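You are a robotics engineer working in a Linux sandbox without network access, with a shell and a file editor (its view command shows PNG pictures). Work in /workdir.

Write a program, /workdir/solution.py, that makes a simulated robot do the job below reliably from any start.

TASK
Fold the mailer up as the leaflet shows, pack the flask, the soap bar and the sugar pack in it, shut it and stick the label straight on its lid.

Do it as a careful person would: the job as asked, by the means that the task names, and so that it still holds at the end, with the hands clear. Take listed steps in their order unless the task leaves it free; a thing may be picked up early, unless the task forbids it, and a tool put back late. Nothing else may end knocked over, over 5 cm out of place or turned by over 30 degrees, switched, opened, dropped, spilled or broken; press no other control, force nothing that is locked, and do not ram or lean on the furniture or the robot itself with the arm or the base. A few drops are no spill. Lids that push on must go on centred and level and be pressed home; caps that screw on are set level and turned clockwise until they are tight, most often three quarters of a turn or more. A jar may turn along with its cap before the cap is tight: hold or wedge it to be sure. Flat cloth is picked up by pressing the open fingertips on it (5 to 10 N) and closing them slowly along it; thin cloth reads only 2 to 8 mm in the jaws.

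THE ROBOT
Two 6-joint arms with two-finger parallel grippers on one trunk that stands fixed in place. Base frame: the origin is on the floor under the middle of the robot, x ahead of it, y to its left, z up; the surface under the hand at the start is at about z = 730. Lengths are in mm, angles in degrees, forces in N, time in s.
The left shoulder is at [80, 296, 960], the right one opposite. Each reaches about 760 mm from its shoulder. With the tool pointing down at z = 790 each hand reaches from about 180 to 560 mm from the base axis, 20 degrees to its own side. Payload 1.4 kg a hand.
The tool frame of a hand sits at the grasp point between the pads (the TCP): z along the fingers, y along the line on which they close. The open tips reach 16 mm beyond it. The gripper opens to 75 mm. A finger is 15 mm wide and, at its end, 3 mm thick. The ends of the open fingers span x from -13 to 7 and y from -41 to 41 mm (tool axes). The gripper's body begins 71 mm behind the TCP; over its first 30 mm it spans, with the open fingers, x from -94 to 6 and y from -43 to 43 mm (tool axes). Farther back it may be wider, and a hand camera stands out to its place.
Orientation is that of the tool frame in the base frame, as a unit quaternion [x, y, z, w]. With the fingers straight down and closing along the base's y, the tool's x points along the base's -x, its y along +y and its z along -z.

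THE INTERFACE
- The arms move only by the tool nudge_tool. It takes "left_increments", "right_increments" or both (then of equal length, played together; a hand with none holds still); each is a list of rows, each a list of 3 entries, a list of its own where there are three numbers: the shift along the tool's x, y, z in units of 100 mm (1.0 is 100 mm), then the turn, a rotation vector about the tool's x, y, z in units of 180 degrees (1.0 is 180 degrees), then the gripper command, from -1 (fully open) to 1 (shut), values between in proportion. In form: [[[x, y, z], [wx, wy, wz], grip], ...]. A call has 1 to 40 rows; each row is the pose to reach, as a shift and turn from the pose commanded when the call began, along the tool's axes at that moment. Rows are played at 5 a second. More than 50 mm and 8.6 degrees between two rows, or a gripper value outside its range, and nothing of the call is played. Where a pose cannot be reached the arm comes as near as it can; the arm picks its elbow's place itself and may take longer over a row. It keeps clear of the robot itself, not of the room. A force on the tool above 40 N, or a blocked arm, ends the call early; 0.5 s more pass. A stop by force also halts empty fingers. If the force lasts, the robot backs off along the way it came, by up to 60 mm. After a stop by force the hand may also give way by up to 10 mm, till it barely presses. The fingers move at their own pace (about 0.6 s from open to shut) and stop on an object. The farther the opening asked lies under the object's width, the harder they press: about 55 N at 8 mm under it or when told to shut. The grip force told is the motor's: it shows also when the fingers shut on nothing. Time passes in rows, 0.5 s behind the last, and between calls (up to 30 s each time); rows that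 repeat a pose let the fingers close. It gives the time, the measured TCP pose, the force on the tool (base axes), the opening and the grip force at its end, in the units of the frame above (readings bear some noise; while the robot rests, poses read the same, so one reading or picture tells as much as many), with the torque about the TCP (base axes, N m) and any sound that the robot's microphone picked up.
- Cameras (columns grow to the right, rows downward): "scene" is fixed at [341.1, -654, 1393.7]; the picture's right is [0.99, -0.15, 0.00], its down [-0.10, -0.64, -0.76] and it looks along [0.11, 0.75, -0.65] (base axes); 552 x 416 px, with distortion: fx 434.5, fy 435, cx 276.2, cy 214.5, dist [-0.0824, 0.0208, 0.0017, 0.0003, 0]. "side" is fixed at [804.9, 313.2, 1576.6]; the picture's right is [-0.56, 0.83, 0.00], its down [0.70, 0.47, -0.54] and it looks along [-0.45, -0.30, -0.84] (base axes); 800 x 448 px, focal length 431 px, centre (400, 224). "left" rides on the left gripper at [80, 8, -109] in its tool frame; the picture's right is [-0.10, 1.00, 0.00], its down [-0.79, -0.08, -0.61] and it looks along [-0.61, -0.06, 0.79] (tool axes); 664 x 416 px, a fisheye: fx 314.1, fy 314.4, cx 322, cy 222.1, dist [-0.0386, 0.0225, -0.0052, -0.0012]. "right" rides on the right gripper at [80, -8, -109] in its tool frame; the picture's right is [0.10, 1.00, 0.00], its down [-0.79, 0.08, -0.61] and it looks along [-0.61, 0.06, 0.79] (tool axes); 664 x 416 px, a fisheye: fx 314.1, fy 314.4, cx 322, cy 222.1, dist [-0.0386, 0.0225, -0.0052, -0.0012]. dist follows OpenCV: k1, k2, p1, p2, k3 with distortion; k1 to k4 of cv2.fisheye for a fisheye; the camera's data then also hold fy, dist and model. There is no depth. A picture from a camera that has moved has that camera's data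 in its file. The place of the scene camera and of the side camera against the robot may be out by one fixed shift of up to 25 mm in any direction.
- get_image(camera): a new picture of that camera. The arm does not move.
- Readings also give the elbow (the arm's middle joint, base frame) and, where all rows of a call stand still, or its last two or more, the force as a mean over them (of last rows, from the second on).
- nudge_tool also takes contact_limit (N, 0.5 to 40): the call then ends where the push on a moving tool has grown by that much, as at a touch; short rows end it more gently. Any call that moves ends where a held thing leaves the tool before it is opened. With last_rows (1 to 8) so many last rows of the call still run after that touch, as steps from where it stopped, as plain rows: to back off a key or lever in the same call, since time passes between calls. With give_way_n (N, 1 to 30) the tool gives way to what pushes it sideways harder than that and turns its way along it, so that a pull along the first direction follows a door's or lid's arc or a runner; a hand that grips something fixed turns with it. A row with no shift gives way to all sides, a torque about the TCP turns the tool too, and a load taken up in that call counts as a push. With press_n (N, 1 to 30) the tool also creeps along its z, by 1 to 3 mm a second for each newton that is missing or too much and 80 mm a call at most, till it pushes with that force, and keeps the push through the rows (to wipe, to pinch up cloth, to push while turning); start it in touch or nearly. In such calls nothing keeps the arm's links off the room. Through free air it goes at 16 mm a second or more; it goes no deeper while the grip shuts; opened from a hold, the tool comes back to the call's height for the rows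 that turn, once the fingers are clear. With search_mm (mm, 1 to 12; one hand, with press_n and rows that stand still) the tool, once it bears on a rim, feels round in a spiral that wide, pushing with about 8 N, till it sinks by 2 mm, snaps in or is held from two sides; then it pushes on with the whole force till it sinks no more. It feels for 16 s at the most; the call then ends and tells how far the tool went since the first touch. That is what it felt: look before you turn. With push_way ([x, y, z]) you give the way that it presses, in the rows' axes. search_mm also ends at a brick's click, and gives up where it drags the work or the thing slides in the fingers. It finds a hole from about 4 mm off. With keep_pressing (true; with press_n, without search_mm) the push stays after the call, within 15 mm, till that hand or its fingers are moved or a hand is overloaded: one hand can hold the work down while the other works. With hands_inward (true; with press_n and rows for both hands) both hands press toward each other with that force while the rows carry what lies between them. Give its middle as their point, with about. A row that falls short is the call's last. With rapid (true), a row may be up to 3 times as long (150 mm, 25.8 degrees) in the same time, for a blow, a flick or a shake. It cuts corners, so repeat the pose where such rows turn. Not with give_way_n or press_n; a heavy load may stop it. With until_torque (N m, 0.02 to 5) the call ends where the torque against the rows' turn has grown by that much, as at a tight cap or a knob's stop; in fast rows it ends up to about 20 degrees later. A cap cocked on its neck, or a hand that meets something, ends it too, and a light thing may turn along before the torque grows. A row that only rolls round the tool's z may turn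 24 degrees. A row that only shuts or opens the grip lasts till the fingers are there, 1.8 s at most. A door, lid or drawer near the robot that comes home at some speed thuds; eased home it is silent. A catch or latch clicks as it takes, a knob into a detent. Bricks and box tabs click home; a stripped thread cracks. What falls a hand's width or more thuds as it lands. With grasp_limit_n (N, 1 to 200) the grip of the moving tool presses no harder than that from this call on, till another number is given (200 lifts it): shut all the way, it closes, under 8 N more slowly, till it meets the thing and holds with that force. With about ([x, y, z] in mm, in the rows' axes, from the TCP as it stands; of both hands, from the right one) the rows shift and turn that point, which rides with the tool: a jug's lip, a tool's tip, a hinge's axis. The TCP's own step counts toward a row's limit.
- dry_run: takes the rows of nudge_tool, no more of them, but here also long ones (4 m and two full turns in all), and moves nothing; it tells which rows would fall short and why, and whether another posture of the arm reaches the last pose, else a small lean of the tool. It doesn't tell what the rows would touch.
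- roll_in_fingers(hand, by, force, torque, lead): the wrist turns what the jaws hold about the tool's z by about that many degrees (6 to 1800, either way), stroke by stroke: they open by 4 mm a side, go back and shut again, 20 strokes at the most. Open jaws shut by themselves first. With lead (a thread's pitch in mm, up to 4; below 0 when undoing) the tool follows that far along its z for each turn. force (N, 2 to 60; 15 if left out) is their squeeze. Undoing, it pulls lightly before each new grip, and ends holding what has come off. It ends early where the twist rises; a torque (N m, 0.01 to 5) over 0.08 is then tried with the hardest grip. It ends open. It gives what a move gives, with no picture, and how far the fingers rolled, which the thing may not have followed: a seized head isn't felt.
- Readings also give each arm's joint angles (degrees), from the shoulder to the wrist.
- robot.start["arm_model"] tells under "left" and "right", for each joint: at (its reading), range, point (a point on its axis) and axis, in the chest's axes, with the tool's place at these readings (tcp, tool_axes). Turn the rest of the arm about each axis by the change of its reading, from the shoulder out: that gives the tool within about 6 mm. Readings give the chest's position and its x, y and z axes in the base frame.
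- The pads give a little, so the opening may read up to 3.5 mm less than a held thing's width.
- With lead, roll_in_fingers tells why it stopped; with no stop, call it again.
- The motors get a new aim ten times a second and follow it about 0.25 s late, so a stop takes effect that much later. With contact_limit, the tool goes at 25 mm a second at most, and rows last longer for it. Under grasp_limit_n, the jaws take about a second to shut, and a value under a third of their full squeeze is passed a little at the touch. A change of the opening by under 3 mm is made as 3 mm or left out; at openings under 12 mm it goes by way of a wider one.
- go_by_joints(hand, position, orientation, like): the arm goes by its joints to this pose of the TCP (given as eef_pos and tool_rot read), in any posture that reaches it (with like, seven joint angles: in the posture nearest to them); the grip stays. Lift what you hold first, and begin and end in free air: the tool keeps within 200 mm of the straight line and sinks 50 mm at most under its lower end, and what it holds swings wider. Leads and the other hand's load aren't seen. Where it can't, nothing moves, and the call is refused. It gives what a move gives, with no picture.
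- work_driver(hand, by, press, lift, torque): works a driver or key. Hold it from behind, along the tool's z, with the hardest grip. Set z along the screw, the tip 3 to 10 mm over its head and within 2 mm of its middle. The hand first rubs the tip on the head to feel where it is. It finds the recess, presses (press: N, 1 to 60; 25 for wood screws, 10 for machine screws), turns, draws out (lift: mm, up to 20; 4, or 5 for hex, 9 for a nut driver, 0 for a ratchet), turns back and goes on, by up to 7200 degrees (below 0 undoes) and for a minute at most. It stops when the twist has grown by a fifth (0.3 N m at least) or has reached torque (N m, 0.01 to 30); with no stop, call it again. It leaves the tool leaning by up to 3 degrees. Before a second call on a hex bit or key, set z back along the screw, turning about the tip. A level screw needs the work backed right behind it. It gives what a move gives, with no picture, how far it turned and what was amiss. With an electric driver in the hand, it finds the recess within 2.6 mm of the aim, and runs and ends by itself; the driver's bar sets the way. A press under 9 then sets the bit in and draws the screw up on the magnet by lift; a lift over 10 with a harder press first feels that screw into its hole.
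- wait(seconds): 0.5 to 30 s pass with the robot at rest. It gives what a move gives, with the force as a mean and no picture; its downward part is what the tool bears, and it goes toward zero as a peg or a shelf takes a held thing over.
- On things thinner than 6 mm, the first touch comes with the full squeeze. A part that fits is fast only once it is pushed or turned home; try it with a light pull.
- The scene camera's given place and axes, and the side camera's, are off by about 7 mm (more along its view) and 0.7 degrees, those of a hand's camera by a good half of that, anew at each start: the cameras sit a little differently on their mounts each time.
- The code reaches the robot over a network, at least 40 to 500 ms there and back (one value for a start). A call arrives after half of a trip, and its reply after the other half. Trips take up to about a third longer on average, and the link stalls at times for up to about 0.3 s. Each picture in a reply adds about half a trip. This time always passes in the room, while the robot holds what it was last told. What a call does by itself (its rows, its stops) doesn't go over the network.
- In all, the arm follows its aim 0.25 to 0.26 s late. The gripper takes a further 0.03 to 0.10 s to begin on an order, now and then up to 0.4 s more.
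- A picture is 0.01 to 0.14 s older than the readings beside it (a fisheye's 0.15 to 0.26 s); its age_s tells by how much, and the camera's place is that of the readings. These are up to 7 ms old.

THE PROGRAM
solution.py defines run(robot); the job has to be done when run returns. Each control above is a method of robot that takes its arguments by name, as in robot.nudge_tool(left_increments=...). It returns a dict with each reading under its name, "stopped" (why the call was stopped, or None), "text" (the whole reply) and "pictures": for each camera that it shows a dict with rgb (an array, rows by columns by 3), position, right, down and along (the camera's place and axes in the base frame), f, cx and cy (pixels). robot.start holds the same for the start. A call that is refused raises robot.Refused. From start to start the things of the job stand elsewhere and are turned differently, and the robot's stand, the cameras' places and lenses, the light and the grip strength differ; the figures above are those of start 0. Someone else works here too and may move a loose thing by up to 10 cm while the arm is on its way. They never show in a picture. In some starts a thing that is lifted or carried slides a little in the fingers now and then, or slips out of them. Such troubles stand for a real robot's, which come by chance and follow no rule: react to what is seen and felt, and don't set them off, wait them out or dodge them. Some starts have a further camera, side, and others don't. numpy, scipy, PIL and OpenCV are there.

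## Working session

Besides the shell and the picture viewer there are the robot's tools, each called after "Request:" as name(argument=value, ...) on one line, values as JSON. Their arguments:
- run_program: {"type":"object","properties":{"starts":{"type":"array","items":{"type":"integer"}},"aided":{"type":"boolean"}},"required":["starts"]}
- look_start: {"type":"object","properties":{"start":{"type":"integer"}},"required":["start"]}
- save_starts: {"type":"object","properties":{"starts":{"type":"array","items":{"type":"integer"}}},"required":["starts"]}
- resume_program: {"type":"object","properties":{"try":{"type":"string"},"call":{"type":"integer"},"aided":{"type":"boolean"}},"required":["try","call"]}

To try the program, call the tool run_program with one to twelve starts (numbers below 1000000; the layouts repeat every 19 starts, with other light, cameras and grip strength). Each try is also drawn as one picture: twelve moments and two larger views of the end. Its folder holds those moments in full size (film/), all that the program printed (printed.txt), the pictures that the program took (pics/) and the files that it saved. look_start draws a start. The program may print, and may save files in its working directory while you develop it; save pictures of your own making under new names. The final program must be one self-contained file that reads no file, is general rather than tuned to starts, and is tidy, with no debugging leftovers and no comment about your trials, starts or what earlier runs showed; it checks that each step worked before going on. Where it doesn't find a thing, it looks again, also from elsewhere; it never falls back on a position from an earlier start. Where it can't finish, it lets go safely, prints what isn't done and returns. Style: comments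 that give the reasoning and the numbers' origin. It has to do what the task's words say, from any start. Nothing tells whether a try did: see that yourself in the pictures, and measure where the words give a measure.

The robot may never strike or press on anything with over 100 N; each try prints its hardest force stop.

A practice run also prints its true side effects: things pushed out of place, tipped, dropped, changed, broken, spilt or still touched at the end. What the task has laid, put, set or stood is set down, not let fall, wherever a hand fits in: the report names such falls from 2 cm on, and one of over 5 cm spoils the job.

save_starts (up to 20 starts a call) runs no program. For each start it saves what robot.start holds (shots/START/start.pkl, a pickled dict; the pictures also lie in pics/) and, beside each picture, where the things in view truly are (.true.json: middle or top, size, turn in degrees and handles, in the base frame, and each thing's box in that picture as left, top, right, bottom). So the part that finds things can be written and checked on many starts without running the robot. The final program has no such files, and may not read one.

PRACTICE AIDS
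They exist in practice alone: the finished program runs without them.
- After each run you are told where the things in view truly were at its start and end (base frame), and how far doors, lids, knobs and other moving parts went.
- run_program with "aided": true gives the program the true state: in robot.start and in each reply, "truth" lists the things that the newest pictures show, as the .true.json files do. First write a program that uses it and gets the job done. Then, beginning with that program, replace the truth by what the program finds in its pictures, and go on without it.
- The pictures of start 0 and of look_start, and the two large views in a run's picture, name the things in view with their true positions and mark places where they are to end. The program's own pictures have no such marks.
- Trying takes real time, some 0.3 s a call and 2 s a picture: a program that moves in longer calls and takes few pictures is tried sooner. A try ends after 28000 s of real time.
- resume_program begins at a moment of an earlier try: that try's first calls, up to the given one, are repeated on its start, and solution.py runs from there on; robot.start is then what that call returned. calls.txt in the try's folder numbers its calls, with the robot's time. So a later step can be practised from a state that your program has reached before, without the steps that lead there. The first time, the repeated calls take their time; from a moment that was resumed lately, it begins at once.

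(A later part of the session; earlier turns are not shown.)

Request:
resume_program(try="022_start12", call=63, aided=true)

```text
start 12: the program ran to its end; ended at 286 s after 62 calls; force stops 0; side effects: none; picture: runs/024_start12/film.png
truly, at the start (base frame, mm): mailer middle [333.0, 29.0, 731.0], turned -96.0 degrees; flask middle [311.0, 352.0, 740.0], turned 73.0 degrees; mailer inside top [337.0, 28.0, 733.0], turned -96.0 degrees; soap bar middle [614.0, 364.0, 740.0], turned 105.0 degrees; sugar pack middle [465.0, 290.0, 740.0], turned -25.0 degrees; label middle [519.0, -341.0, 805.0], turned -88.0 degrees; mailer left inner wall middle [355.0, 231.0, 731.0], turned to 0.0 degrees (shut 90.0, open 0.0); mailer right front ear middle [231.0, -87.0, 731.0], turned to -0.0 degrees (shut 90.0, open 0.0); mailer right outer wall middle [318.0, -106.0, 731.0], turned to -0.0 degrees (shut 90.0, open 0.0); mailer front wall middle [243.0, 38.0, 731.0], turned to 0.0 degrees (shut 90.0, open 0.0); mailer left wall top middle [351.0, 197.0, 731.0], turned to 0.0 degrees (shut 90.0, open 0.0); mailer right wall top middle [315.0, -140.0, 731.0], turned to 0.0 degrees (shut 90.0, open 0.0); mailer right inner wall middle [311.0, -174.0, 731.0], turned to 0.0 degrees (shut 90.0, open 0.0); mailer left outer wall middle [347.0, 163.0, 731.0], turned to -0.0 degrees (shut 90.0, open 0.0); mailer right back ear middle [408.0, -106.0, 731.0], turned to 0.0 degrees (shut 90.0, open 0.0); mailer back wall middle [423.0, 19.0, 731.0], turned to -0.0 degrees (shut 90.0, open 0.0)
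truly, at the end (base frame, mm): mailer middle [332.0, 22.0, 732.0], turned -96.0 degrees; flask middle [311.0, 352.0, 740.0], turned 73.0 degrees; mailer inside top [336.0, 21.0, 733.0], turned -96.0 degrees; soap bar middle [614.0, 364.0, 740.0], turned 105.0 degrees; sugar pack middle [465.0, 290.0, 740.0], turned -25.0 degrees; label middle [519.0, -341.0, 805.0], turned -88.0 degrees; mailer left inner wall middle [346.0, 156.0, 827.0], turned to 1.5 degrees (shut 90.0, open 0.0); mailer left wall top middle [345.0, 149.0, 793.0], turned to 9.3 degrees (shut 90.0, open 0.0); mailer left outer wall middle [344.0, 136.0, 761.0], turned to 67.9 degrees (shut 90.0, open 0.0); mailer right inner wall middle [311.0, -181.0, 732.0], turned to -0.0 degrees (shut 90.0, open 0.0); mailer right wall top middle [315.0, -147.0, 732.0], turned to 0.0 degrees (shut 90.0, open 0.0); mailer left back ear middle [433.0, 138.0, 732.0], turned to 0.0 degrees (shut 90.0, open 0.0); mailer left front ear middle [256.0, 156.0, 732.0], turned to 0.0 degrees (shut 90.0, open 0.0); mailer right outer wall middle [318.0, -113.0, 732.0], turned to 0.2 degrees (shut 90.0, open 0.0); mailer back wall middle [422.0, 13.0, 732.0], turned to -0.0 degrees (shut 90.0, open 0.0); mailer front wall middle [242.0, 31.0, 732.0], turned to 0.0 degrees (shut 90.0, open 0.0)
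truly, parts that move: mailer left inner wall turns from 90 (shut) to 0 (open) degrees: 0 at the start, -1.7 to 5.1 on the way, 1.5 at the end; mailer right front ear turns from 90 (shut) to 0 (open) degrees: -0 at the start, -0 to -0 on the way, 0 at the end; mailer right outer wall turns from 90 (shut) to 0 (open) degrees: -0 at the start, -0 to 0.2 on the way, 0.2 at the end; mailer front wall turns from 90 (shut) to 0 (open) degrees: 0 at the start, 0 to 0 on the way, 0 at the end; mailer left wall top turns from 90 (shut) to 0 (open) degrees: 0 at the start, 0 to 15.4 on the way, 9.3 at the end; mailer right wall top turns from 90 (shut) to 0 (open) degrees: 0 at the start, 0 to 0 on the way, 0 at the end; mailer right inner wall turns from 90 (shut) to 0 (open) degrees: 0 at the start, 0 to 0 on the way, -0 at the end; mailer left outer wall turns from 90 (shut) to 0 (open) degrees: -0 at the start, -0 to 127.1 on the way, 67.9 at the end
```

```bash
cd /workdir && cat runs/024*/log.txt; python3 tools/pics.py 24 scene 5 1.2 : 150,80,380,300
```

```text
[67] in 74.9 [-233.4    0.3    1.1] [ 4.8  5.3 -2.1] M[333.0, 28.0, 731.0] -96.0 t0 liw=-1.6 lwt=5.9
[69] in 74.9 [-218.2   -3.    21. ] [ 5.6  4.8 -3.6] M[333.0, 28.0, 731.0] -96.0 t0 liw=3.1 low=6.2 lwt=12.1
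[72] under 74.9 [-161.1   -3.4    6.3] [ 6.6  4.2 -3.8] M[333.0, 28.0, 731.0] -96.0 t0 liw=5.1 low=12.1 lwt=15.4
[74] 40 74.9 [-150.7   -1.9   28.1] [ 5.5  3.6 -3. ] M[333.0, 28.0, 731.0] -96.0 t0 liw=-1.7 low=33.5 lwt=7.3
[78] pinched 2.6 [-148.1   -1.6   32.1] [-6.2 -1.7  2.8] M[333.0, 28.0, 731.0] -96.0 t0 liw=0.5 low=38.3 lwt=3.7
[81] (45, 'held') 2.6 [-143.6   -0.4   36.6] [ 6.1  2.  -3.3] M[333.0, 28.0, 731.0] -96.0 t0 liw=0.5 low=44.1 lwt=2.4
[85] (45, 'free') 74.9 [-267.3   -0.    34.5] [-6.1 -5.   3.1] M[333.0, 28.0, 731.0] -96.0 t0 liw=0.7 low=20.7 lwt=8.7
[90] pinched 2.6 [-148.1   -0.4   32.4] [-6.3  0.1  3.6] M[333.0, 28.0, 731.0] -96.0 t0 liw=-1.5 low=38.6 lwt=3.2
[93] (65, 'held') 2.6 [-129.4   -0.2   48.4] [-0.7  1.7 -5. ] M[333.0, 28.0, 731.0] -96.0 t0 liw=-1.5 low=63.2 lwt=2.7
[97] (65, 'free') 74.9 [-268.7    2.1   33.7] [-6.3 -4.6  2.7] M[333.0, 28.0, 731.0] -96.0 t0 liw=1.3 low=30.9 lwt=9.2
[102] pinched 2.6 [-146.7   -0.2   33.8] [-7.6 -0.7  3.8] M[333.0, 28.0, 731.0] -96.0 t0 liw=-1.4 low=39.7 lwt=2.0
[105] (90, 'held') 2.6 [-106.2   -0.2   55. ] [-6.6  5.2  1.3] M[333.0, 28.0, 731.0] -96.0 t0 liw=-1.4 low=88.6 lwt=2.4
[109] (90, 'free') 74.9 [-236.6    0.5   98.3] [-7.8 -2.4 -0.8] M[333.0, 28.0, 731.0] -96.0 t0 liw=1.4 low=45.2 lwt=9.2
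[114] pinched 2.6 [-143.7   -1.    36.8] [-5.1 -0.5  2.5] M[333.0, 28.0, 731.0] -96.0 t0 liw=1.1 low=44.6 lwt=1.4
[119] (130, 'held') 2.6 [-65.9  -0.6  46.6] [-5.2  7.6  2.7] M[333.0, 23.0, 732.0] -96.0 t0 liw=0.8 low=127.1 lwt=2.6
[123] (130, 'free') 74.6 [-140.5    0.3  162.3] [ 6.2 -3.8  0.8] M[332.0, 22.0, 732.0] -96.0 t0 liw=1.5 low=67.9 lwt=9.3
[125] later 74.6 [-140.5    0.3  162.3] [ 6.2 -3.8  0.8] M[332.0, 22.0, 732.0] -96.0 t0 liw=1.5 low=67.9 lwt=9.3
13
```

```bash
cd /workdir
python3 - <<'EOF'
import sys; sys.path.insert(0,'tools')
from lib import *
ims=[]
for s in range(19):
    st=pickle.load(open(f'shots/{s}/start.pkl','rb'))
    T={t['name']:t for f in glob.glob(f'shots/{s}/pics/*.true.json') for t in json.load(open(f))['things']}
    m=T['mailer']; M=pose([*m['centre'][:2],730],rot('z',m['yaw']))
    print(s,m['centre'][:2],m['yaw'],*[f"{n[:4]}{apply(inv(M),T[n]['centre'])[:2].round().astype(int).tolist()}/{wrap(T[n]['yaw']-m['yaw']):.0f}" for n in ('flask','soap bar','sugar pack','label') if n in T], 'base',apply(inv(M),[0,0,0])[:2].round())
    p=Picture(st['pictures']['side'])
    xs=np.arange(900,-50,-4.); ys=np.arange(600,-600,-4.)
    g=np.stack([*np.meshgrid(xs,ys,indexing='ij'),np.full((len(xs),len(ys)),730.)],-1)
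    im,ok=p.sample(g); im[~ok]=0; im=np.ascontiguousarray(im)
    def px(q): return (int((600-q[1])/4),int((900-q[0])/4))
    cv2.rectangle(im,px([130,350]),px([-50,-350]),(255,0,0),1)
    for pn in PANELS.values(): cv2.polylines(im,[np.array([px([360+y,-x]) for x,y in pn.outline])],True,(0,255,0),1)
    cv2.putText(im,str(s),(3,14),0,0.5,(255,255,0),1); ims.append(im)
save(sheet(ims,5))
EOF
```

```text
0 [371.0, 35.0] -127.0 flas[-253, -138]/-22 soap[-318, 95]/-50 suga[-297, -6]/-120 labe[191, 294]/29 base [ 251. -275.]
1 [359.0, 7.0] -103.0 flas[-277, -136]/40 soap[-217, 159]/122 suga[-385, -16]/-75 labe[345, 205]/-15 base [  88. -348.]
2 [356.0, 137.0] -130.0 flas[-215, -164]/-109 soap[-217, 128]/45 suga[-287, -25]/-55 labe[337, 298]/13 base [ 334. -185.]
3 [279.0, 22.0] -87.0 flas[-345, 12]/-148 soap[-186, 191]/-5 suga[-187, 322]/-64 labe[360, 252]/-34 base [   7. -280.]
4 [370.0, -72.0] -112.0 flas[-384, -94]/-36 soap[-269, -109]/-66 suga[-276, 123]/172 labe[180, 306]/11 base [  72. -370.]
5 [300.0, -69.0] -109.0 flas[-430, -78]/123 soap[-334, 125]/27 suga[-277, -53]/-152 labe[287, 192]/7 base [  32. -306.]
6 [334.0, -68.0] -99.0 flas[-291, 87]/81 soap[-413, 258]/-91 suga[-430, -167]/-178 labe[334, 19]/-3 base [ -15. -341.]
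7 [311.0, -53.0] -98.0 flas[-432, -75]/-129 soap[-322, 202]/-107 suga[-325, 45]/108 labe[301, 35]/-12 base [  -9. -315.]
8 [236.0, -50.0] -100.0 flas[-409, -14]/-135 soap[-272, 149]/-73 suga[-426, 144]/-135 labe[209, 178]/-25 base [  -8. -241.]
9 [243.0, 152.0] -82.0 flas[-360, 27]/177 soap[-193, 286]/172 suga[-297, 199]/32 labe[348, 87]/-9 base [ 117. -262.]
10 [388.0, 133.0] -85.0 flas[-241, 144]/87 soap[-261, 284]/10 suga[-375, 228]/79 labe[342, 38]/-15 base [  99. -398.]
11 [330.0, -24.0] -73.0 flas[-390, 42]/-92 soap[-307, 208]/-18 suga[-190, 244]/89 labe[253, -127]/-38 base [-119. -309.]
12 [333.0, 29.0] -96.0 flas[-319, -56]/169 soap[-363, 244]/-159 suga[-273, 104]/71 labe[349, 224]/8 base [  64. -328.]
13 [283.0, -17.0] -114.0 flas[-381, -165]/-40 soap[-495, 124]/178 suga[-312, 130]/43 labe[270, 116]/8 base [ 100. -265.]
14 [293.0, 25.0] -83.0 flas[-363, 177]/-91 soap[-276, 175]/74 suga[-331, 301]/-39 labe[286, 131]/-24 base [ -11. -294.]
15 [275.0, 162.0] -84.0 flas[-275, 107]/88 soap[-241, 243]/157 suga[-294, -19]/-12 labe[456, -80]/19 base [ 132. -290.]
16 [297.0, -54.0] -94.0 flas[-441, -104]/11 soap[-338, 66]/-2 suga[-322, -45]/166 labe[326, 52]/-24 base [ -33. -300.]
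17 [272.0, 58.0] -86.0 flas[-292, 177]/23 soap[-309, 295]/-80 suga[-428, 163]/-137 labe[346, 166]/-24 base [  39. -275.]
18 [319.0, 78.0] -95.0 flas[-316, -39]/44 soap[-386, 95]/88 suga[-313, 218]/100 labe[268, 108]/31 base [ 106. -311.]
```

View /workdir/v/a.png

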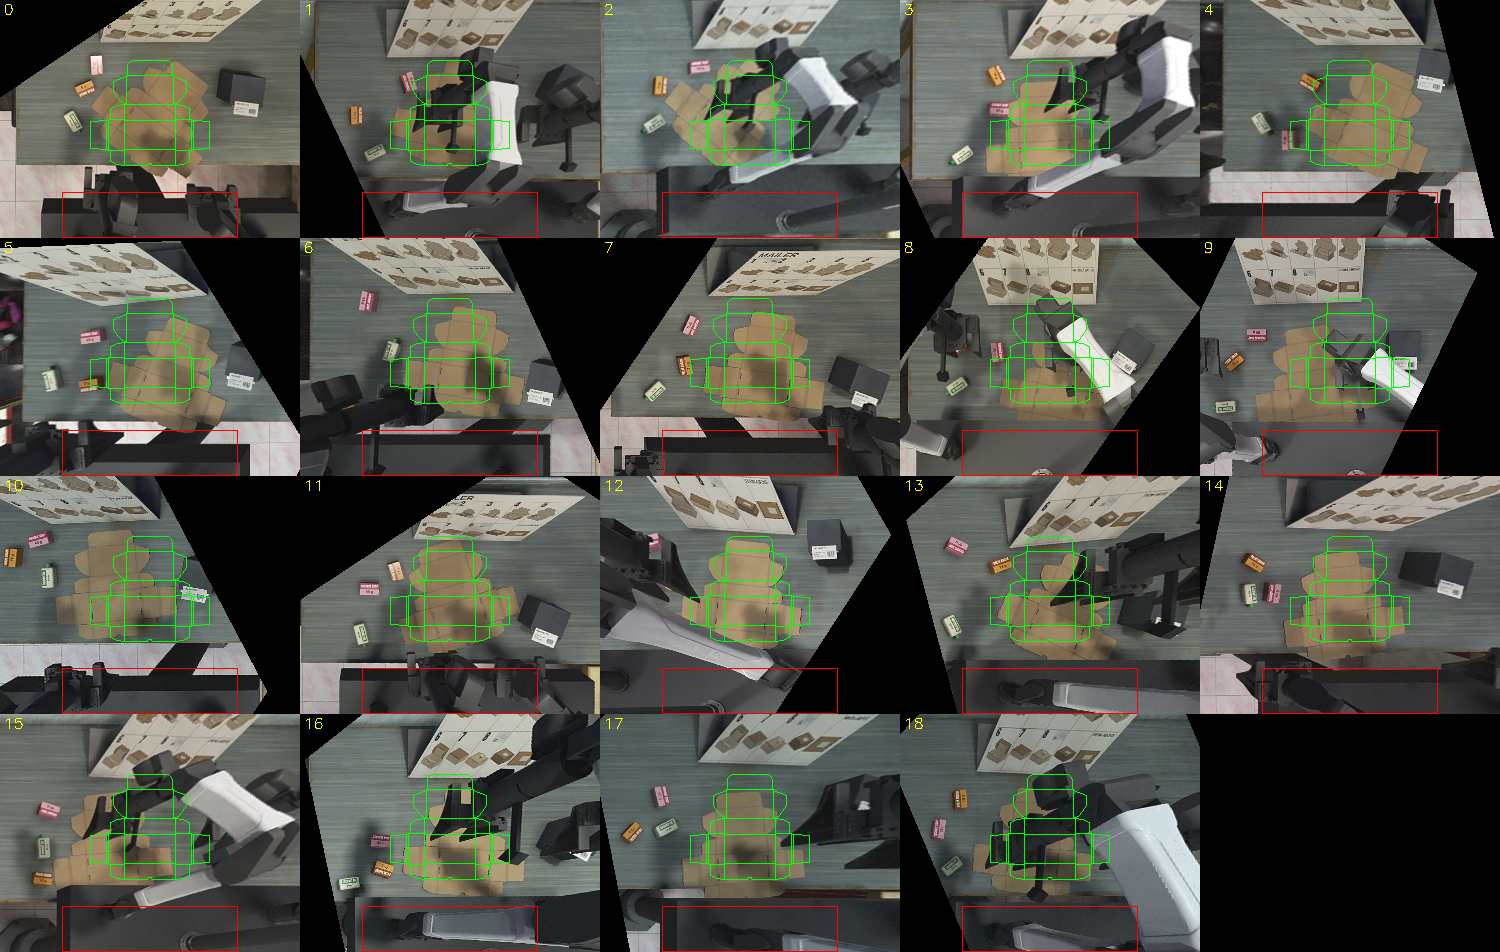

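```bash
cd /workdir && python3 - <<'EOF'
s=open('src/arm.py').read()
s=s.replace("""    def give(self, q, force):
        \"\"\"How far the command has to lie beyond q (degrees) for the fingertips to exert this force.\"\"\"
        T, p, a = self.chain(q)
        return np.degrees(np.cross(a, apply(T, [0, 0, 16]) - p) @ force / 1000 / STIFFNESS)
""","""    def give(self, q, force):
        \"\"\"How far the command has to lie beyond q (degrees) for the fingertips to exert this force.\"\"\"
        T, p, a = self.chain(q)
        return np.degrees(np.cross(a, apply(T, getattr(self, 'contact', [0, 0, 16])) - p) @ force / 1000 / STIFFNESS)
""")
open('src/arm.py','w').write(s)
s=open('src/dev.py').read()
old=s[s.index("    def mark(s, name):"):s.index("    def restore(s):")]
new='''    def state(s):
        b = s.bot
        def plain(o):
            if type(o).__module__ == Bot.__module__ and not isinstance(o, (Dev, Picture)):
                return ('OBJ', type(o).__name__, {k: plain(v) for k, v in o.__dict__.items() if k not in ('robot', 'reply', 'bot') and not (isinstance(o, Tracker) and k == 'arms')})
            if isinstance(o, dict): return {k: plain(v) for k, v in o.items()}
            if isinstance(o, (Picture, Dev)): return None
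            return o
        return pickle.dumps((s.n, plain(b)))
    def mark(s, name):
        open(f'mark_{name}.pkl', 'wb').write(s.state()); s.say('MARK', name)
'''
s=s.replace(old,new).replace("    finally:\n        d.save()","    finally:\n        d.save()\n        if d.bot: d.mark('end')")
open('src/dev.py','w').write(s)
EOF
cat > exp/p9.py <<'EOF'
def experiment(d):
    b = d.restore(); tr = b.tracker; M = tr.M; look = looker(d, b); L = b.arms['left']
    import re
    if 'MOCK' not in globals():
        for y, z, o in ((-50, 900, (90, 0)), (-50, 860, (90, 0)), (-50, 800, (90, 0)), (-50, 750, (90, 0)), (-50, 700, (90, 0)), (-50, 650, (90, 0)), (-50, 600, (90, 0)), (100, 750, (90, 0)), (-50, 750, (90, 30)), (-50, 750, (90, 0, 25)), (-50, 750, (90, 0, -25)), (-50, 750, (45, 0))):
            d.say(y, z, o); d.dry_run(right_increments=rows_to(b, 'right', [pose([330, y, z], ori(*o)), pose([100, y, z], ori(*o))], 75))
    def st(tag, h, pt, pic=False):
        A = b.arms[h]; b.picture(h); a = d.angles()
        if pic: b.picture('scene')
        d.say(tag, A.width, A.squeeze, where(b, h, M, [0, pt * A.width / 2, 16]), where(b, h, M, [0, -pt * A.width / 2, 16]), A.force, a)
    def prise(h, edge, out, xdir, tops):
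        """edge: point on the free edge, out: outward direction"""
        A = b.arms[h]; out = np.array([*out, 0.]); edge = np.array([*edge, 0.]); R = axes([0, 0, -1], [*xdir, 0]); s = -np.sign(R[:, 1] @ out)
        ax = np.cross(out, [0, 0, 1.])
        def T(a, o, back, Z): return hand_at(M, edge - out * back + [0, 0, Z], from_rotvec(ax * np.radians(a)) @ R, [0, s * o / 2, 16])
        b.go(h, T(0, 75, 69, 60), opening=75); b.go(h, T(-2, 75, 69, 15), T(-2, 75, 69, 3), speed=6)
        A.contact = [0, s * 37.5, 16]
        b.go(h, T(-2.5, 75, 69, 3), push=[0, 0, -8]); st('down', h, s)
        b.go(h, T(-2.5, 68, 69, 3), opening=0, grasp_limit_n=4, hold=6); st('shut', h, s)
        w = A.width if A.width > 40 else 68
        for a in tops:
            b.go(h, T(a, w, 69, 3), speed=6); st(a, h, s, a == tops[-1])
        b.go(h, T(a, 75, 69, 3), opening=75, push=[0, 0, 0], hold=3); b.go(h, T(a / 2, 75, 69, 80)); st('free', h, s, 1)
    b.go('left', pose([330, 250, 900], ori(-20, 0)))
    prise('left', (-236.8, 0), (-1, 0), (0, -1), (5, 15, 30, 45))
    prise('left', (-50, -123), (0, -1), (-1, 0), (5, 15, 30))
    prise('left', (-156.5, 86), (-1, 0), (0, -1), (5, 15, 30, 45))
EOF
python3 tools/build.py p9 7 cal && python3 tools/mock.py
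```

```text
resume 007_start12 call 32
    b.go(h, T(a, w, 69, 3), speed=6); st(a, h, s, a == tops[-1])
  File "solution.py", line 634, in go
    return self.move({hand: path}, {} if opening is None else {hand: opening},
                     {} if push is None else {hand: push}, **options)
  File "solution.py", line 618, in move
    raise Failure(f'the {hand} hand cannot reach {T[:3, 3].round()} {q.round()}')
sol.Failure: the left hand cannot reach [439. 128. 766.] [ 35.  77.  39.  86. 123.  33.]
```

```bash
cd /workdir && ls -la . src exp tools && wc -l src/*.py exp/*.py tools/*.py
```

```text
.:
total 192
drwxr-xr-x 10 agent agent   4096 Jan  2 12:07 .
drwxr-xr-x 22 root  root    4096 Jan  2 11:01 ..
drwxr-xr-x  2 agent agent   4096 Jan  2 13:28 exp
drwxr-xr-x  2 agent agent   4096 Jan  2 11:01 pics
drwxr-xr-x 25 agent agent   4096 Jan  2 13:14 runs
drwxr-xr-x 21 agent agent   4096 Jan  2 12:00 shots
-rw-r--r--  1 agent agent 150001 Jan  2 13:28 solution.py
drwxr-xr-x  2 agent agent   4096 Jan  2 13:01 src
drwxr-xr-x  3 agent agent   4096 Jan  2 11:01 start0
drwxr-xr-x  2 agent agent   4096 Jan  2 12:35 tools
drwxr-xr-x  2 agent agent   4096 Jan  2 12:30 v

exp:
total 68
drwxr-xr-x  2 agent agent 4096 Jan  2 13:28 .
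drwxr-xr-x 10 agent agent 4096 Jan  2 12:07 ..
-rw-r--r--  1 agent agent 2238 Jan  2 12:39 common.py
-rw-r--r--  1 agent agent 2811 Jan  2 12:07 e1.py
-rw-r--r--  1 agent agent 1584 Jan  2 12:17 e2.py
-rw-r--r--  1 agent agent 1704 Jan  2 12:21 e3.py
-rw-r--r--  1 agent agent  474 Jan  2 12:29 e4.py
-rw-r--r--  1 agent agent  891 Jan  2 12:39 g1.py
-rw-r--r--  1 agent agent 1140 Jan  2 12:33 p1.py
-rw-r--r--  1 agent agent  949 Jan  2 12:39 p2.py
-rw-r--r--  1 agent agent 1069 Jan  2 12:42 p3.py
-rw-r--r--  1 agent agent 1572 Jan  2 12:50 p4.py
-rw-r--r--  1 agent agent 2137 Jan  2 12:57 p5.py
-rw-r--r--  1 agent agent 2638 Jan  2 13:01 p6.py
-rw-r--r--  1 agent agent 1481 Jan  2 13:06 p7.py
-rw-r--r--  1 agent agent 1865 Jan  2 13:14 p8.py
-rw-r--r--  1 agent agent 2072 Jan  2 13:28 p9.py

src:
total 56
drwxr-xr-x  2 agent agent 4096 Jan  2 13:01 .
drwxr-xr-x 10 agent agent 4096 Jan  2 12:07 ..
-rw-r--r--  1 agent agent   29 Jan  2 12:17 ORDER
-rw-r--r--  1 agent agent 5884 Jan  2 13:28 arm.py
-rw-r--r--  1 agent agent 1848 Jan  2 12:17 base.py
-rw-r--r--  1 agent agent 6073 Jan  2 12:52 bot.py
-rw-r--r--  1 agent agent 3103 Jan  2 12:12 cam.py
-rw-r--r--  1 agent agent 3139 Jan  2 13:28 dev.py
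-rw-r--r--  1 agent agent 4789 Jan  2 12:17 model.py
-rw-r--r--  1 agent agent 8030 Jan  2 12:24 track.py

tools:
total 48
drwxr-xr-x  2 agent agent 4096 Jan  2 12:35 .
drwxr-xr-x 10 agent agent 4096 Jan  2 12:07 ..
-rw-r--r--  1 agent agent 1168 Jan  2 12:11 an1.py
-rw-r--r--  1 agent agent  643 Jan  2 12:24 build.py
-rw-r--r--  1 agent agent 3712 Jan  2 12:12 bundle.py
-rw-r--r--  1 agent agent 2234 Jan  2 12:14 cal1.py
-rw-r--r--  1 agent agent 1798 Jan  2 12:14 cal2.py
-rw-r--r--  1 agent agent 2049 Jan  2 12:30 carve.py
-rw-r--r--  1 agent agent 1407 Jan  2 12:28 lib.py
-rw-r--r--  1 agent agent 1740 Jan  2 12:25 mock.py
-rw-r--r--  1 agent agent 1101 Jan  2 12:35 pics.py
-rw-r--r--  1 agent agent  110 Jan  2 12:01 show.py
  108 src/arm.py
   77 src/base.py
  113 src/bot.py
   66 src/cam.py
   60 src/dev.py
  112 src/model.py
  159 src/track.py
   45 exp/common.py
   61 exp/e1.py
   26 exp/e2.py
   28 exp/e3.py
   11 exp/e4.py
   16 exp/g1.py
   21 exp/p1.py
   15 exp/p2.py
   18 exp/p3.py
   25 exp/p4.py
   31 exp/p5.py
   41 exp/p6.py
   22 exp/p7.py
   28 exp/p8.py
   27 exp/p9.py
   26 tools/an1.py
   10 tools/build.py
   61 tools/bundle.py
   41 tools/cal1.py
   35 tools/cal2.py
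   32 tools/carve.py
   25 tools/lib.py
   30 tools/mock.py
   17 tools/pics.py
    2 tools/show.py
 1389 total
```

```bash
cd /workdir && cat src/base.py src/cam.py src/model.py src/arm.py
```

```text
import numpy as np
import cv2
from scipy.ndimage import gaussian_filter1d
from scipy.optimize import least_squares
from scipy.spatial.transform import Rotation

HANDS = ('left', 'right')
TABLE = 730.0
DOWN = np.diag([-1.0, 1.0, -1.0])      # tool pointing down, camera towards the robot


class Failure(Exception):
    """A step could not be done or did not hold."""


# ---------------------------------------------------------------- geometry

def from_rotvec(w):
    return cv2.Rodrigues(np.asarray(w, float))[0]


def rotvec(R):
    return Rotation.from_matrix(R).as_rotvec()


def rot(axis, deg):
    return from_rotvec(np.eye(3)['xyz'.index(axis)] * np.radians(deg))


def pose(p=(0, 0, 0), R=None):
    T = np.eye(4)
    T[:3, 3] = p
    if R is not None:
        T[:3, :3] = R
    return T


def twist(v):
    """A small pose from a shift (mm) and a rotation vector (degrees)."""
    return pose(v[:3], from_rotvec(np.radians(v[3:])))


def untwist(T):
    return np.r_[T[:3, 3], np.degrees(rotvec(T[:3, :3]))]


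def turn_about(point, axis, deg):
    R = from_rotvec(np.asarray(axis, float) * np.radians(deg))
    return pose(point - R @ point, R)


def inv(T):
    return pose(-T[:3, :3].T @ T[:3, 3], T[:3, :3].T)


def apply(T, pts):
    return np.asarray(pts, float) @ T[:3, :3].T + T[:3, 3]


def unit(v):
    v = np.asarray(v, float)
    return v / (np.linalg.norm(v, axis=-1, keepdims=True) + 1e-12)


def between(A, B, t):
    R = A[:3, :3] @ from_rotvec(t * rotvec(A[:3, :3].T @ B[:3, :3]))
    return pose(A[:3, 3] + t * (B[:3, 3] - A[:3, 3]), R)


def gap(A, B):
    """Distance (mm) and angle (degrees) between two poses."""
    cosine = (np.trace(A[:3, :3].T @ B[:3, :3]) - 1) / 2
    return np.linalg.norm(A[:3, 3] - B[:3, 3]), np.degrees(np.arccos(np.clip(cosine, -1, 1)))


def wrap(deg):
    return (deg + 180) % 360 - 180


class Picture:
    """One camera picture with its lens; T is the camera's pose (x right, y down, z along)."""

    def __init__(self, data, T=None):
        self.rgb = np.ascontiguousarray(data['rgb'])
        self.f = np.array([data['f'], data.get('fy', data['f'])], float)
        self.c = np.array([data['cx'], data['cy']], float)
        self.model = data.get('model', 'pinhole')
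        self.dist = np.array(data.get('dist', np.zeros(5)), float)
        axes = np.array([data['right'], data['down'], data['along']], float).T
        self.given = pose(data['position'], Rotation.from_matrix(axes).as_matrix())
        self.T = self.given if T is None else T
        self.size = np.array(self.rgb.shape[1::-1])

    def pixels(self, pts):
        """Pixels of points given in the camera's frame, and which of them fall in the picture."""
        x, y, z = np.moveaxis(pts, -1, 0)
        k = self.dist
        if self.model == 'fisheye':
            r = np.hypot(x, y) + 1e-9
            t = np.arctan2(r, z)
            ok = t < 1.08
            t2 = np.minimum(t, 1.5) ** 2
            s = t * (1 + t2 * (k[0] + t2 * (k[1] + t2 * (k[2] + t2 * k[3])))) / r
            uv = np.stack([x * s, y * s], -1)
        else:
            ok = z > 10
            x, y = x / np.maximum(z, 10), y / np.maximum(z, 10)
            r2 = np.minimum(x * x + y * y, 1.5)
            s = 1 + r2 * (k[0] + r2 * (k[1] + r2 * k[4]))
            uv = np.stack([x * s + 2 * k[2] * x * y + k[3] * (r2 + 2 * x * x),
                           y * s + k[2] * (r2 + 2 * y * y) + 2 * k[3] * x * y], -1)
        uv = uv * self.f + self.c
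        return uv, ok & np.all((uv >= 0) & (uv <= self.size - 1), -1)

    def project(self, pts, T=None):
        return self.pixels(apply(inv(self.T if T is None else T), pts))

    def rays(self, uv):
        """Unit rays, in the camera's frame, through these pixels."""
        d = (np.asarray(uv, float) - self.c) / self.f
        k = self.dist
        if self.model == 'fisheye':
            r = np.linalg.norm(d, axis=-1) + 1e-9
            t = r.copy()
            for _ in range(6):
                t2 = t * t
                t = r / (1 + t2 * (k[0] + t2 * (k[1] + t2 * (k[2] + t2 * k[3]))))
            return np.concatenate([d * (np.sin(t) / r)[..., None], np.cos(t)[..., None]], -1)
        p = np.concatenate([d, np.ones(d.shape[:-1] + (1,))], -1)
        for _ in range(6):
            p[..., :2] -= ((self.pixels(p * 100)[0] - self.c) / self.f - d)
        return p / np.linalg.norm(p, axis=-1, keepdims=True)

    def on_plane(self, uv, z):
        """Where the rays through these pixels meet the level plane at height z."""
        d = self.rays(uv) @ self.T[:3, :3].T
        return self.T[:3, 3] + d * ((z - self.T[2, 3]) / np.minimum(d[..., 2:], -1e-3))

    def sample(self, pts, image=None):
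        """The picture's colours at a grid of base-frame points, and which of them it shows."""
        uv, ok = self.project(pts)
        uv = uv.astype(np.float32)
        return cv2.remap(self.rgb if image is None else image, uv[..., 0], uv[..., 1], cv2.INTER_LINEAR), ok


# ---------------------------------------------------------------- the mailer
# Mailer frame: origin under the middle of the floor panel, X to the right, Y to the back, Z up.
# Outlines are those of the flat blank in mm, measured in rectified close-up pictures.

CARD = 3.0


class Panel:
    """A rigid piece of the blank, hinged to its parent along a crease."""

    def __init__(self, parent, at, out, outline):
        self.parent = parent
        self.out = np.array([*out, 0.0])                 # from the crease into the panel
        self.at = self.out * at + [0, 0, CARD / 2]       # a point on the crease
        self.axis = np.cross(self.out, [0, 0, 1.0])      # a positive turn raises the panel
        self.outline = np.array(outline, float)
        if cv2.contourArea(self.outline.astype(np.float32), True) < 0:
            self.outline = self.outline[::-1]


def make_panels():
    def across(half):
        return half + [(-x, y) for x, y in half[::-1]]

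    def along(half):
        return half + [(x, -y) for x, y in half[::-1]]

    panels = {
        'floor': Panel(None, 0, (0, 1), across([(103.3, -59), (103.3, 59)])),
        'front': Panel('floor', 59, (0, -1), across([(101.5, -59), (101.5, -123), (11, -123), (7.8, -115.2), (1, -112)])),
        'back': Panel('floor', 59, (0, 1), across([(101.5, 59), (101.5, 122.3)])),
        'lid': Panel('back', 122, (0, 1), across([(94, 122.3), (94, 239)])),
        'tuck': Panel('lid', 237.3, (0, 1), across([(89, 239), (89, 277), (86.3, 287), (79, 294.3), (69, 297)])),
    }
    ear = [(101.5, 62.8), (152.5, 62.8), (156.5, 66.7), (156.5, 105), (131.5, 119), (101.5, 120.8)]
    wing = [(94, 126), (100, 126.5), (112, 131.5), (130, 148.5), (147.8, 174.5), (147.8, 213.2), (94, 232.5)]
    for side, s in (('left', -1), ('right', 1)):
        for name, parent, at, outline in (
                ('front ear', 'front', 99.9, [(x, -y) for x, y in ear]),
                ('back ear', 'back', 99.9, ear),
                ('wing', 'lid', 92.1, wing),
                ('outer', 'floor', 103.3, along([(103.3, 61), (167.5, 61)])),
                ('top', side + ' outer', 166.3, along([(167.5, 57), (174, 56.8)])),
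                ('inner', side + ' top', 173.1, along([(174, 56.8), (236.8, 53.8)]))):
            panels[side + ' ' + name] = Panel(parent, at, (s, 0), [(s * x, y) for x, y in outline])
    return panels


PANELS = make_panels()
CREASES = list(PANELS)[1:]
SLOTS = [[(sx * x, sy * y) for x, y in ((95.8, 18.8), (95.8, 43.7), (100.3, 43.7), (100.3, 18.8))]
         for sx in (-1, 1) for sy in (-1, 1)]


def panel_poses(M, angles):
    """Where each panel's flat outline has got to, for the mailer's pose and its crease angles."""
    poses = {'floor': M}
    for name in CREASES:
        p = PANELS[name]
        poses[name] = poses[p.parent] @ turn_about(p.at, p.axis, angles.get(name, 0.0))
    return poses


def inside(polygon, pts):
    """Even-odd test of many points against one polygon."""
    x, y = pts[..., 0], pts[..., 1]
    result = np.zeros(x.shape, bool)
    for (x0, y0), (x1, y1) in zip(polygon, np.roll(polygon, -1, 0)):
        if y0 != y1:
            result ^= ((y0 > y) != (y1 > y)) & (x < x0 + (y - y0) * (x1 - x0) / (y1 - y0))
    return result


def make_edges(step=4.0):
    """Points along all panel borders: panel number, place, outward normal."""
    rows = []
    for k, (name, panel) in enumerate(PANELS.items()):
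        loops = [panel.outline]
        if name == 'floor':
            loops += [Panel(None, 0, (0, 1), slot).outline[::-1] for slot in SLOTS]
        for loop in loops:
            for a, b in zip(loop, np.roll(loop, -1, 0)):
                length = np.linalg.norm(b - a)
                d = (b - a) / length
                if length > 4:
                    n = max(int(length / step), 1)
                    rows += [[k, *(a + (b - a) * (i + 0.5) / n), d[1], -d[0]] for i in range(n)]
    rows = np.array(rows)
    return rows[:, 0].astype(int), rows[:, 1:3], rows[:, 3:5]


EDGE_PANEL, EDGE_AT, EDGE_OUT = make_edges()


def first_hit(poses, eye, pts):
    """For rays from the eye through pts: how far off the nearest panel is met, and which (-1: none)."""
    rays = unit(pts - eye)
    best = np.full(len(pts), np.inf)
    which = np.full(len(pts), -1)
    for k, (name, panel) in enumerate(PANELS.items()):
        T = poses[name]
        e = (eye - T[:3, 3]) @ T[:3, :3]
        d = rays @ T[:3, :3]
        t = ((CARD if e[2] > CARD / 2 else 0) - e[2]) / np.where(np.abs(d[:, 2]) < 1e-9, 1e-9, d[:, 2])
        at = e[:2] + d[:, :2] * t[:, None]
        hit = (t > 0) & (t < best) & inside(panel.outline, at)
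        if name == 'floor':
            hit &= ~inside(SLOTS[-1], np.abs(at))
        best[hit], which[hit] = t[hit], k
    return best, which


# ---------------------------------------------------------------- the arms

# What lies between a motor reading and the true pose of hand and camera: name, number of values,
# their spread. The task gives "some millimetres and mostly 2 to 6 degrees" for their sum.
ARM_ERRORS = (('zero', 6, (1.5, 1.5, 1.5, 3, 3, 3)),     # joint zeros, degrees
              ('gain', 6, 0.7),                          # degrees per radian of travel
              ('sag', 6, (0.01, 0.05, 0.1, 0.6, 0.6, 0.01)),   # degrees per N m of gravity
              ('play', 6, 0.07),                         # degrees behind the motor, beyond 0.1
              ('foot', 6, (6, 6, 4, 0.8, 0.8, 0.01)),    # the arm's mount on the trunk
              ('links', 4, 1.2),                         # mm
              ('mount', 6, (3, 3, 4, 0.4, 0.4, 0.4)))    # the camera on the hand
STIFFNESS = np.array([80, 80, 80, 10, 10, 10])            # N m per radian, from force against lag
ARM_SPREAD = np.concatenate([np.broadcast_to(s, n) for _, n, s in ARM_ERRORS])
ARM_SPLIT = np.cumsum([n for _, n, _ in ARM_ERRORS])[:-1]


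class Arm:
    """Kinematics of one arm, and what it was last told and last read."""
    USED = [0, 1, 3, 4, 5, 6]       # the model's third joint is a dummy

    def __init__(self, start, hand):
        self.hand = hand
        model = start['arm_model'][hand]
        chest = np.array(start['chest position'], float)
        self.at = np.array(model['at'])[self.USED]
        self.range = np.array(model['range'])[self.USED]
        self.point = np.array(model['point'])[self.USED] + chest
        self.axis = unit(np.array(model['axis'])[self.USED])
        self.home = pose(model['tcp'] + chest, Rotation.from_matrix(np.array(model['tool_axes']).T).as_matrix())
        self.lens = inv(self.home) @ Picture(start['pictures'][hand]).given
        self.errors = np.zeros(len(ARM_SPREAD))
        self.q = self.at.copy()             # motor readings
        self.told = self.at.copy()          # the command, as joint angles
        self.goal = self.at.copy()          # where the last move was meant to end
        self.way = np.zeros(6)              # which way each joint last ran
        # How far each joint stays behind its command, running backwards and forwards (degrees).
        self.lag = np.array([[0.45, 1.55, 1.05, 0.75, 0.78, 0.7], [0.45, 1.25, 0.75, 0.75, 0.78, 0.7]])
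        self.opening = self.width = 75.0
        self.squeeze = 0.0

    def chain(self, q):
        T = np.eye(4)
        points, axes = np.empty((6, 3)), np.empty((6, 3))
        for j in range(6):
            points[j] = T[:3, :3] @ self.point[j] + T[:3, 3]
            axes[j] = T[:3, :3] @ self.axis[j]
            T = T @ turn_about(self.point[j], self.axis[j], q[j] - self.at[j])
        return T @ self.home, points, axes

    def read_pose(self, q):
        """The pose that the robot itself reckons for these joint angles."""
        return self.chain(q)[0]

    def true_pose(self, q=None, way=None, errors=None):
        q = self.q if q is None else q
        way = self.way if way is None else way
        zero, gain, sag, play, foot, links, _ = np.split(self.errors if errors is None else errors, ARM_SPLIT)
        T, p, a = self.chain(q)
        # Rough link weights (N) are enough: they only shape the sag, whose size is fitted.
        weights = np.array([0, 12, 10, 4.5, 4, 7.5])
        centres = np.array([p[0], (p[1] + p[2]) / 2, (p[2] + p[3]) / 2, p[4], p[5], apply(T, [-38, 0, -100])])
        arms = (np.cumsum((weights[:, None] * centres)[::-1], 0)[::-1] - np.cumsum(weights[::-1])[::-1, None] * p) / 1000
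        torque = arms[:, 0] * a[:, 1] - arms[:, 1] * a[:, 0]
        T, p, a = self.chain(q + zero + gain * np.radians(q - self.at) + sag * torque - (0.1 + play) * way)
        T[:3, 3] += links[:3] @ unit(p[2:5] - p[1:4]) + links[3] * a[1]
        return pose(p[0]) @ twist(foot) @ pose(-p[0]) @ T

    def camera(self, q=None, way=None, errors=None):
        errors = self.errors if errors is None else errors
        return self.true_pose(q, way, errors) @ self.lens @ twist(errors[-6:])

    def jacobian(self, q):
        T, p, a = self.chain(q)
        return np.vstack([np.cross(a, T[:3, 3] - p).T, a.T])

    def give(self, q, force):
        """How far the command has to lie beyond q (degrees) for the fingertips to exert this force."""
        T, p, a = self.chain(q)
        return np.degrees(np.cross(a, apply(T, getattr(self, 'contact', [0, 0, 16])) - p) @ force / 1000 / STIFFNESS)

    def solve(self, T, q, forward=None):
        """Joint angles near q that give pose T, and the miss that is left (mm)."""
        forward = forward or (lambda joints: self.true_pose(joints, 0))
        low, high = self.range[:, 0] + 2.5, self.range[:, 1] - 2.5      # room for the friction lead
        low[2] = 24                                                     # the elbow is straight at 14
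        q = np.array(q, float)
        for _ in range(30):
            now = forward(q)
            e = np.r_[T[:3, 3] - now[:3, 3], 200 * rotvec(T[:3, :3] @ now[:3, :3].T)]
            if np.linalg.norm(e) < 0.05:
                break
            J = self.jacobian(q) * np.array([1, 1, 1, 200, 200, 200])[:, None]
            step = np.degrees(np.linalg.solve(J.T @ J + 25 * np.eye(6), J.T @ e))
            new = np.clip(q + step / max(1, np.abs(step).max() / 25), low, high)
            if np.abs(new - q).max() < 1e-3:
                break
            q = new
        return q, np.linalg.norm(e)

    def take_reading(self, reply):
        q = np.array(reply[self.hand + '_joint angles'], float)[self.USED]
        self.way = np.clip(self.way + (q - self.q) / 0.15, -1, 1)
        self.q = q
        self.width = reply[self.hand + '_grip_width']
        self.squeeze = reply[self.hand + '_grip_force']
        self.force = np.array(reply[self.hand + '_force'], float)
```

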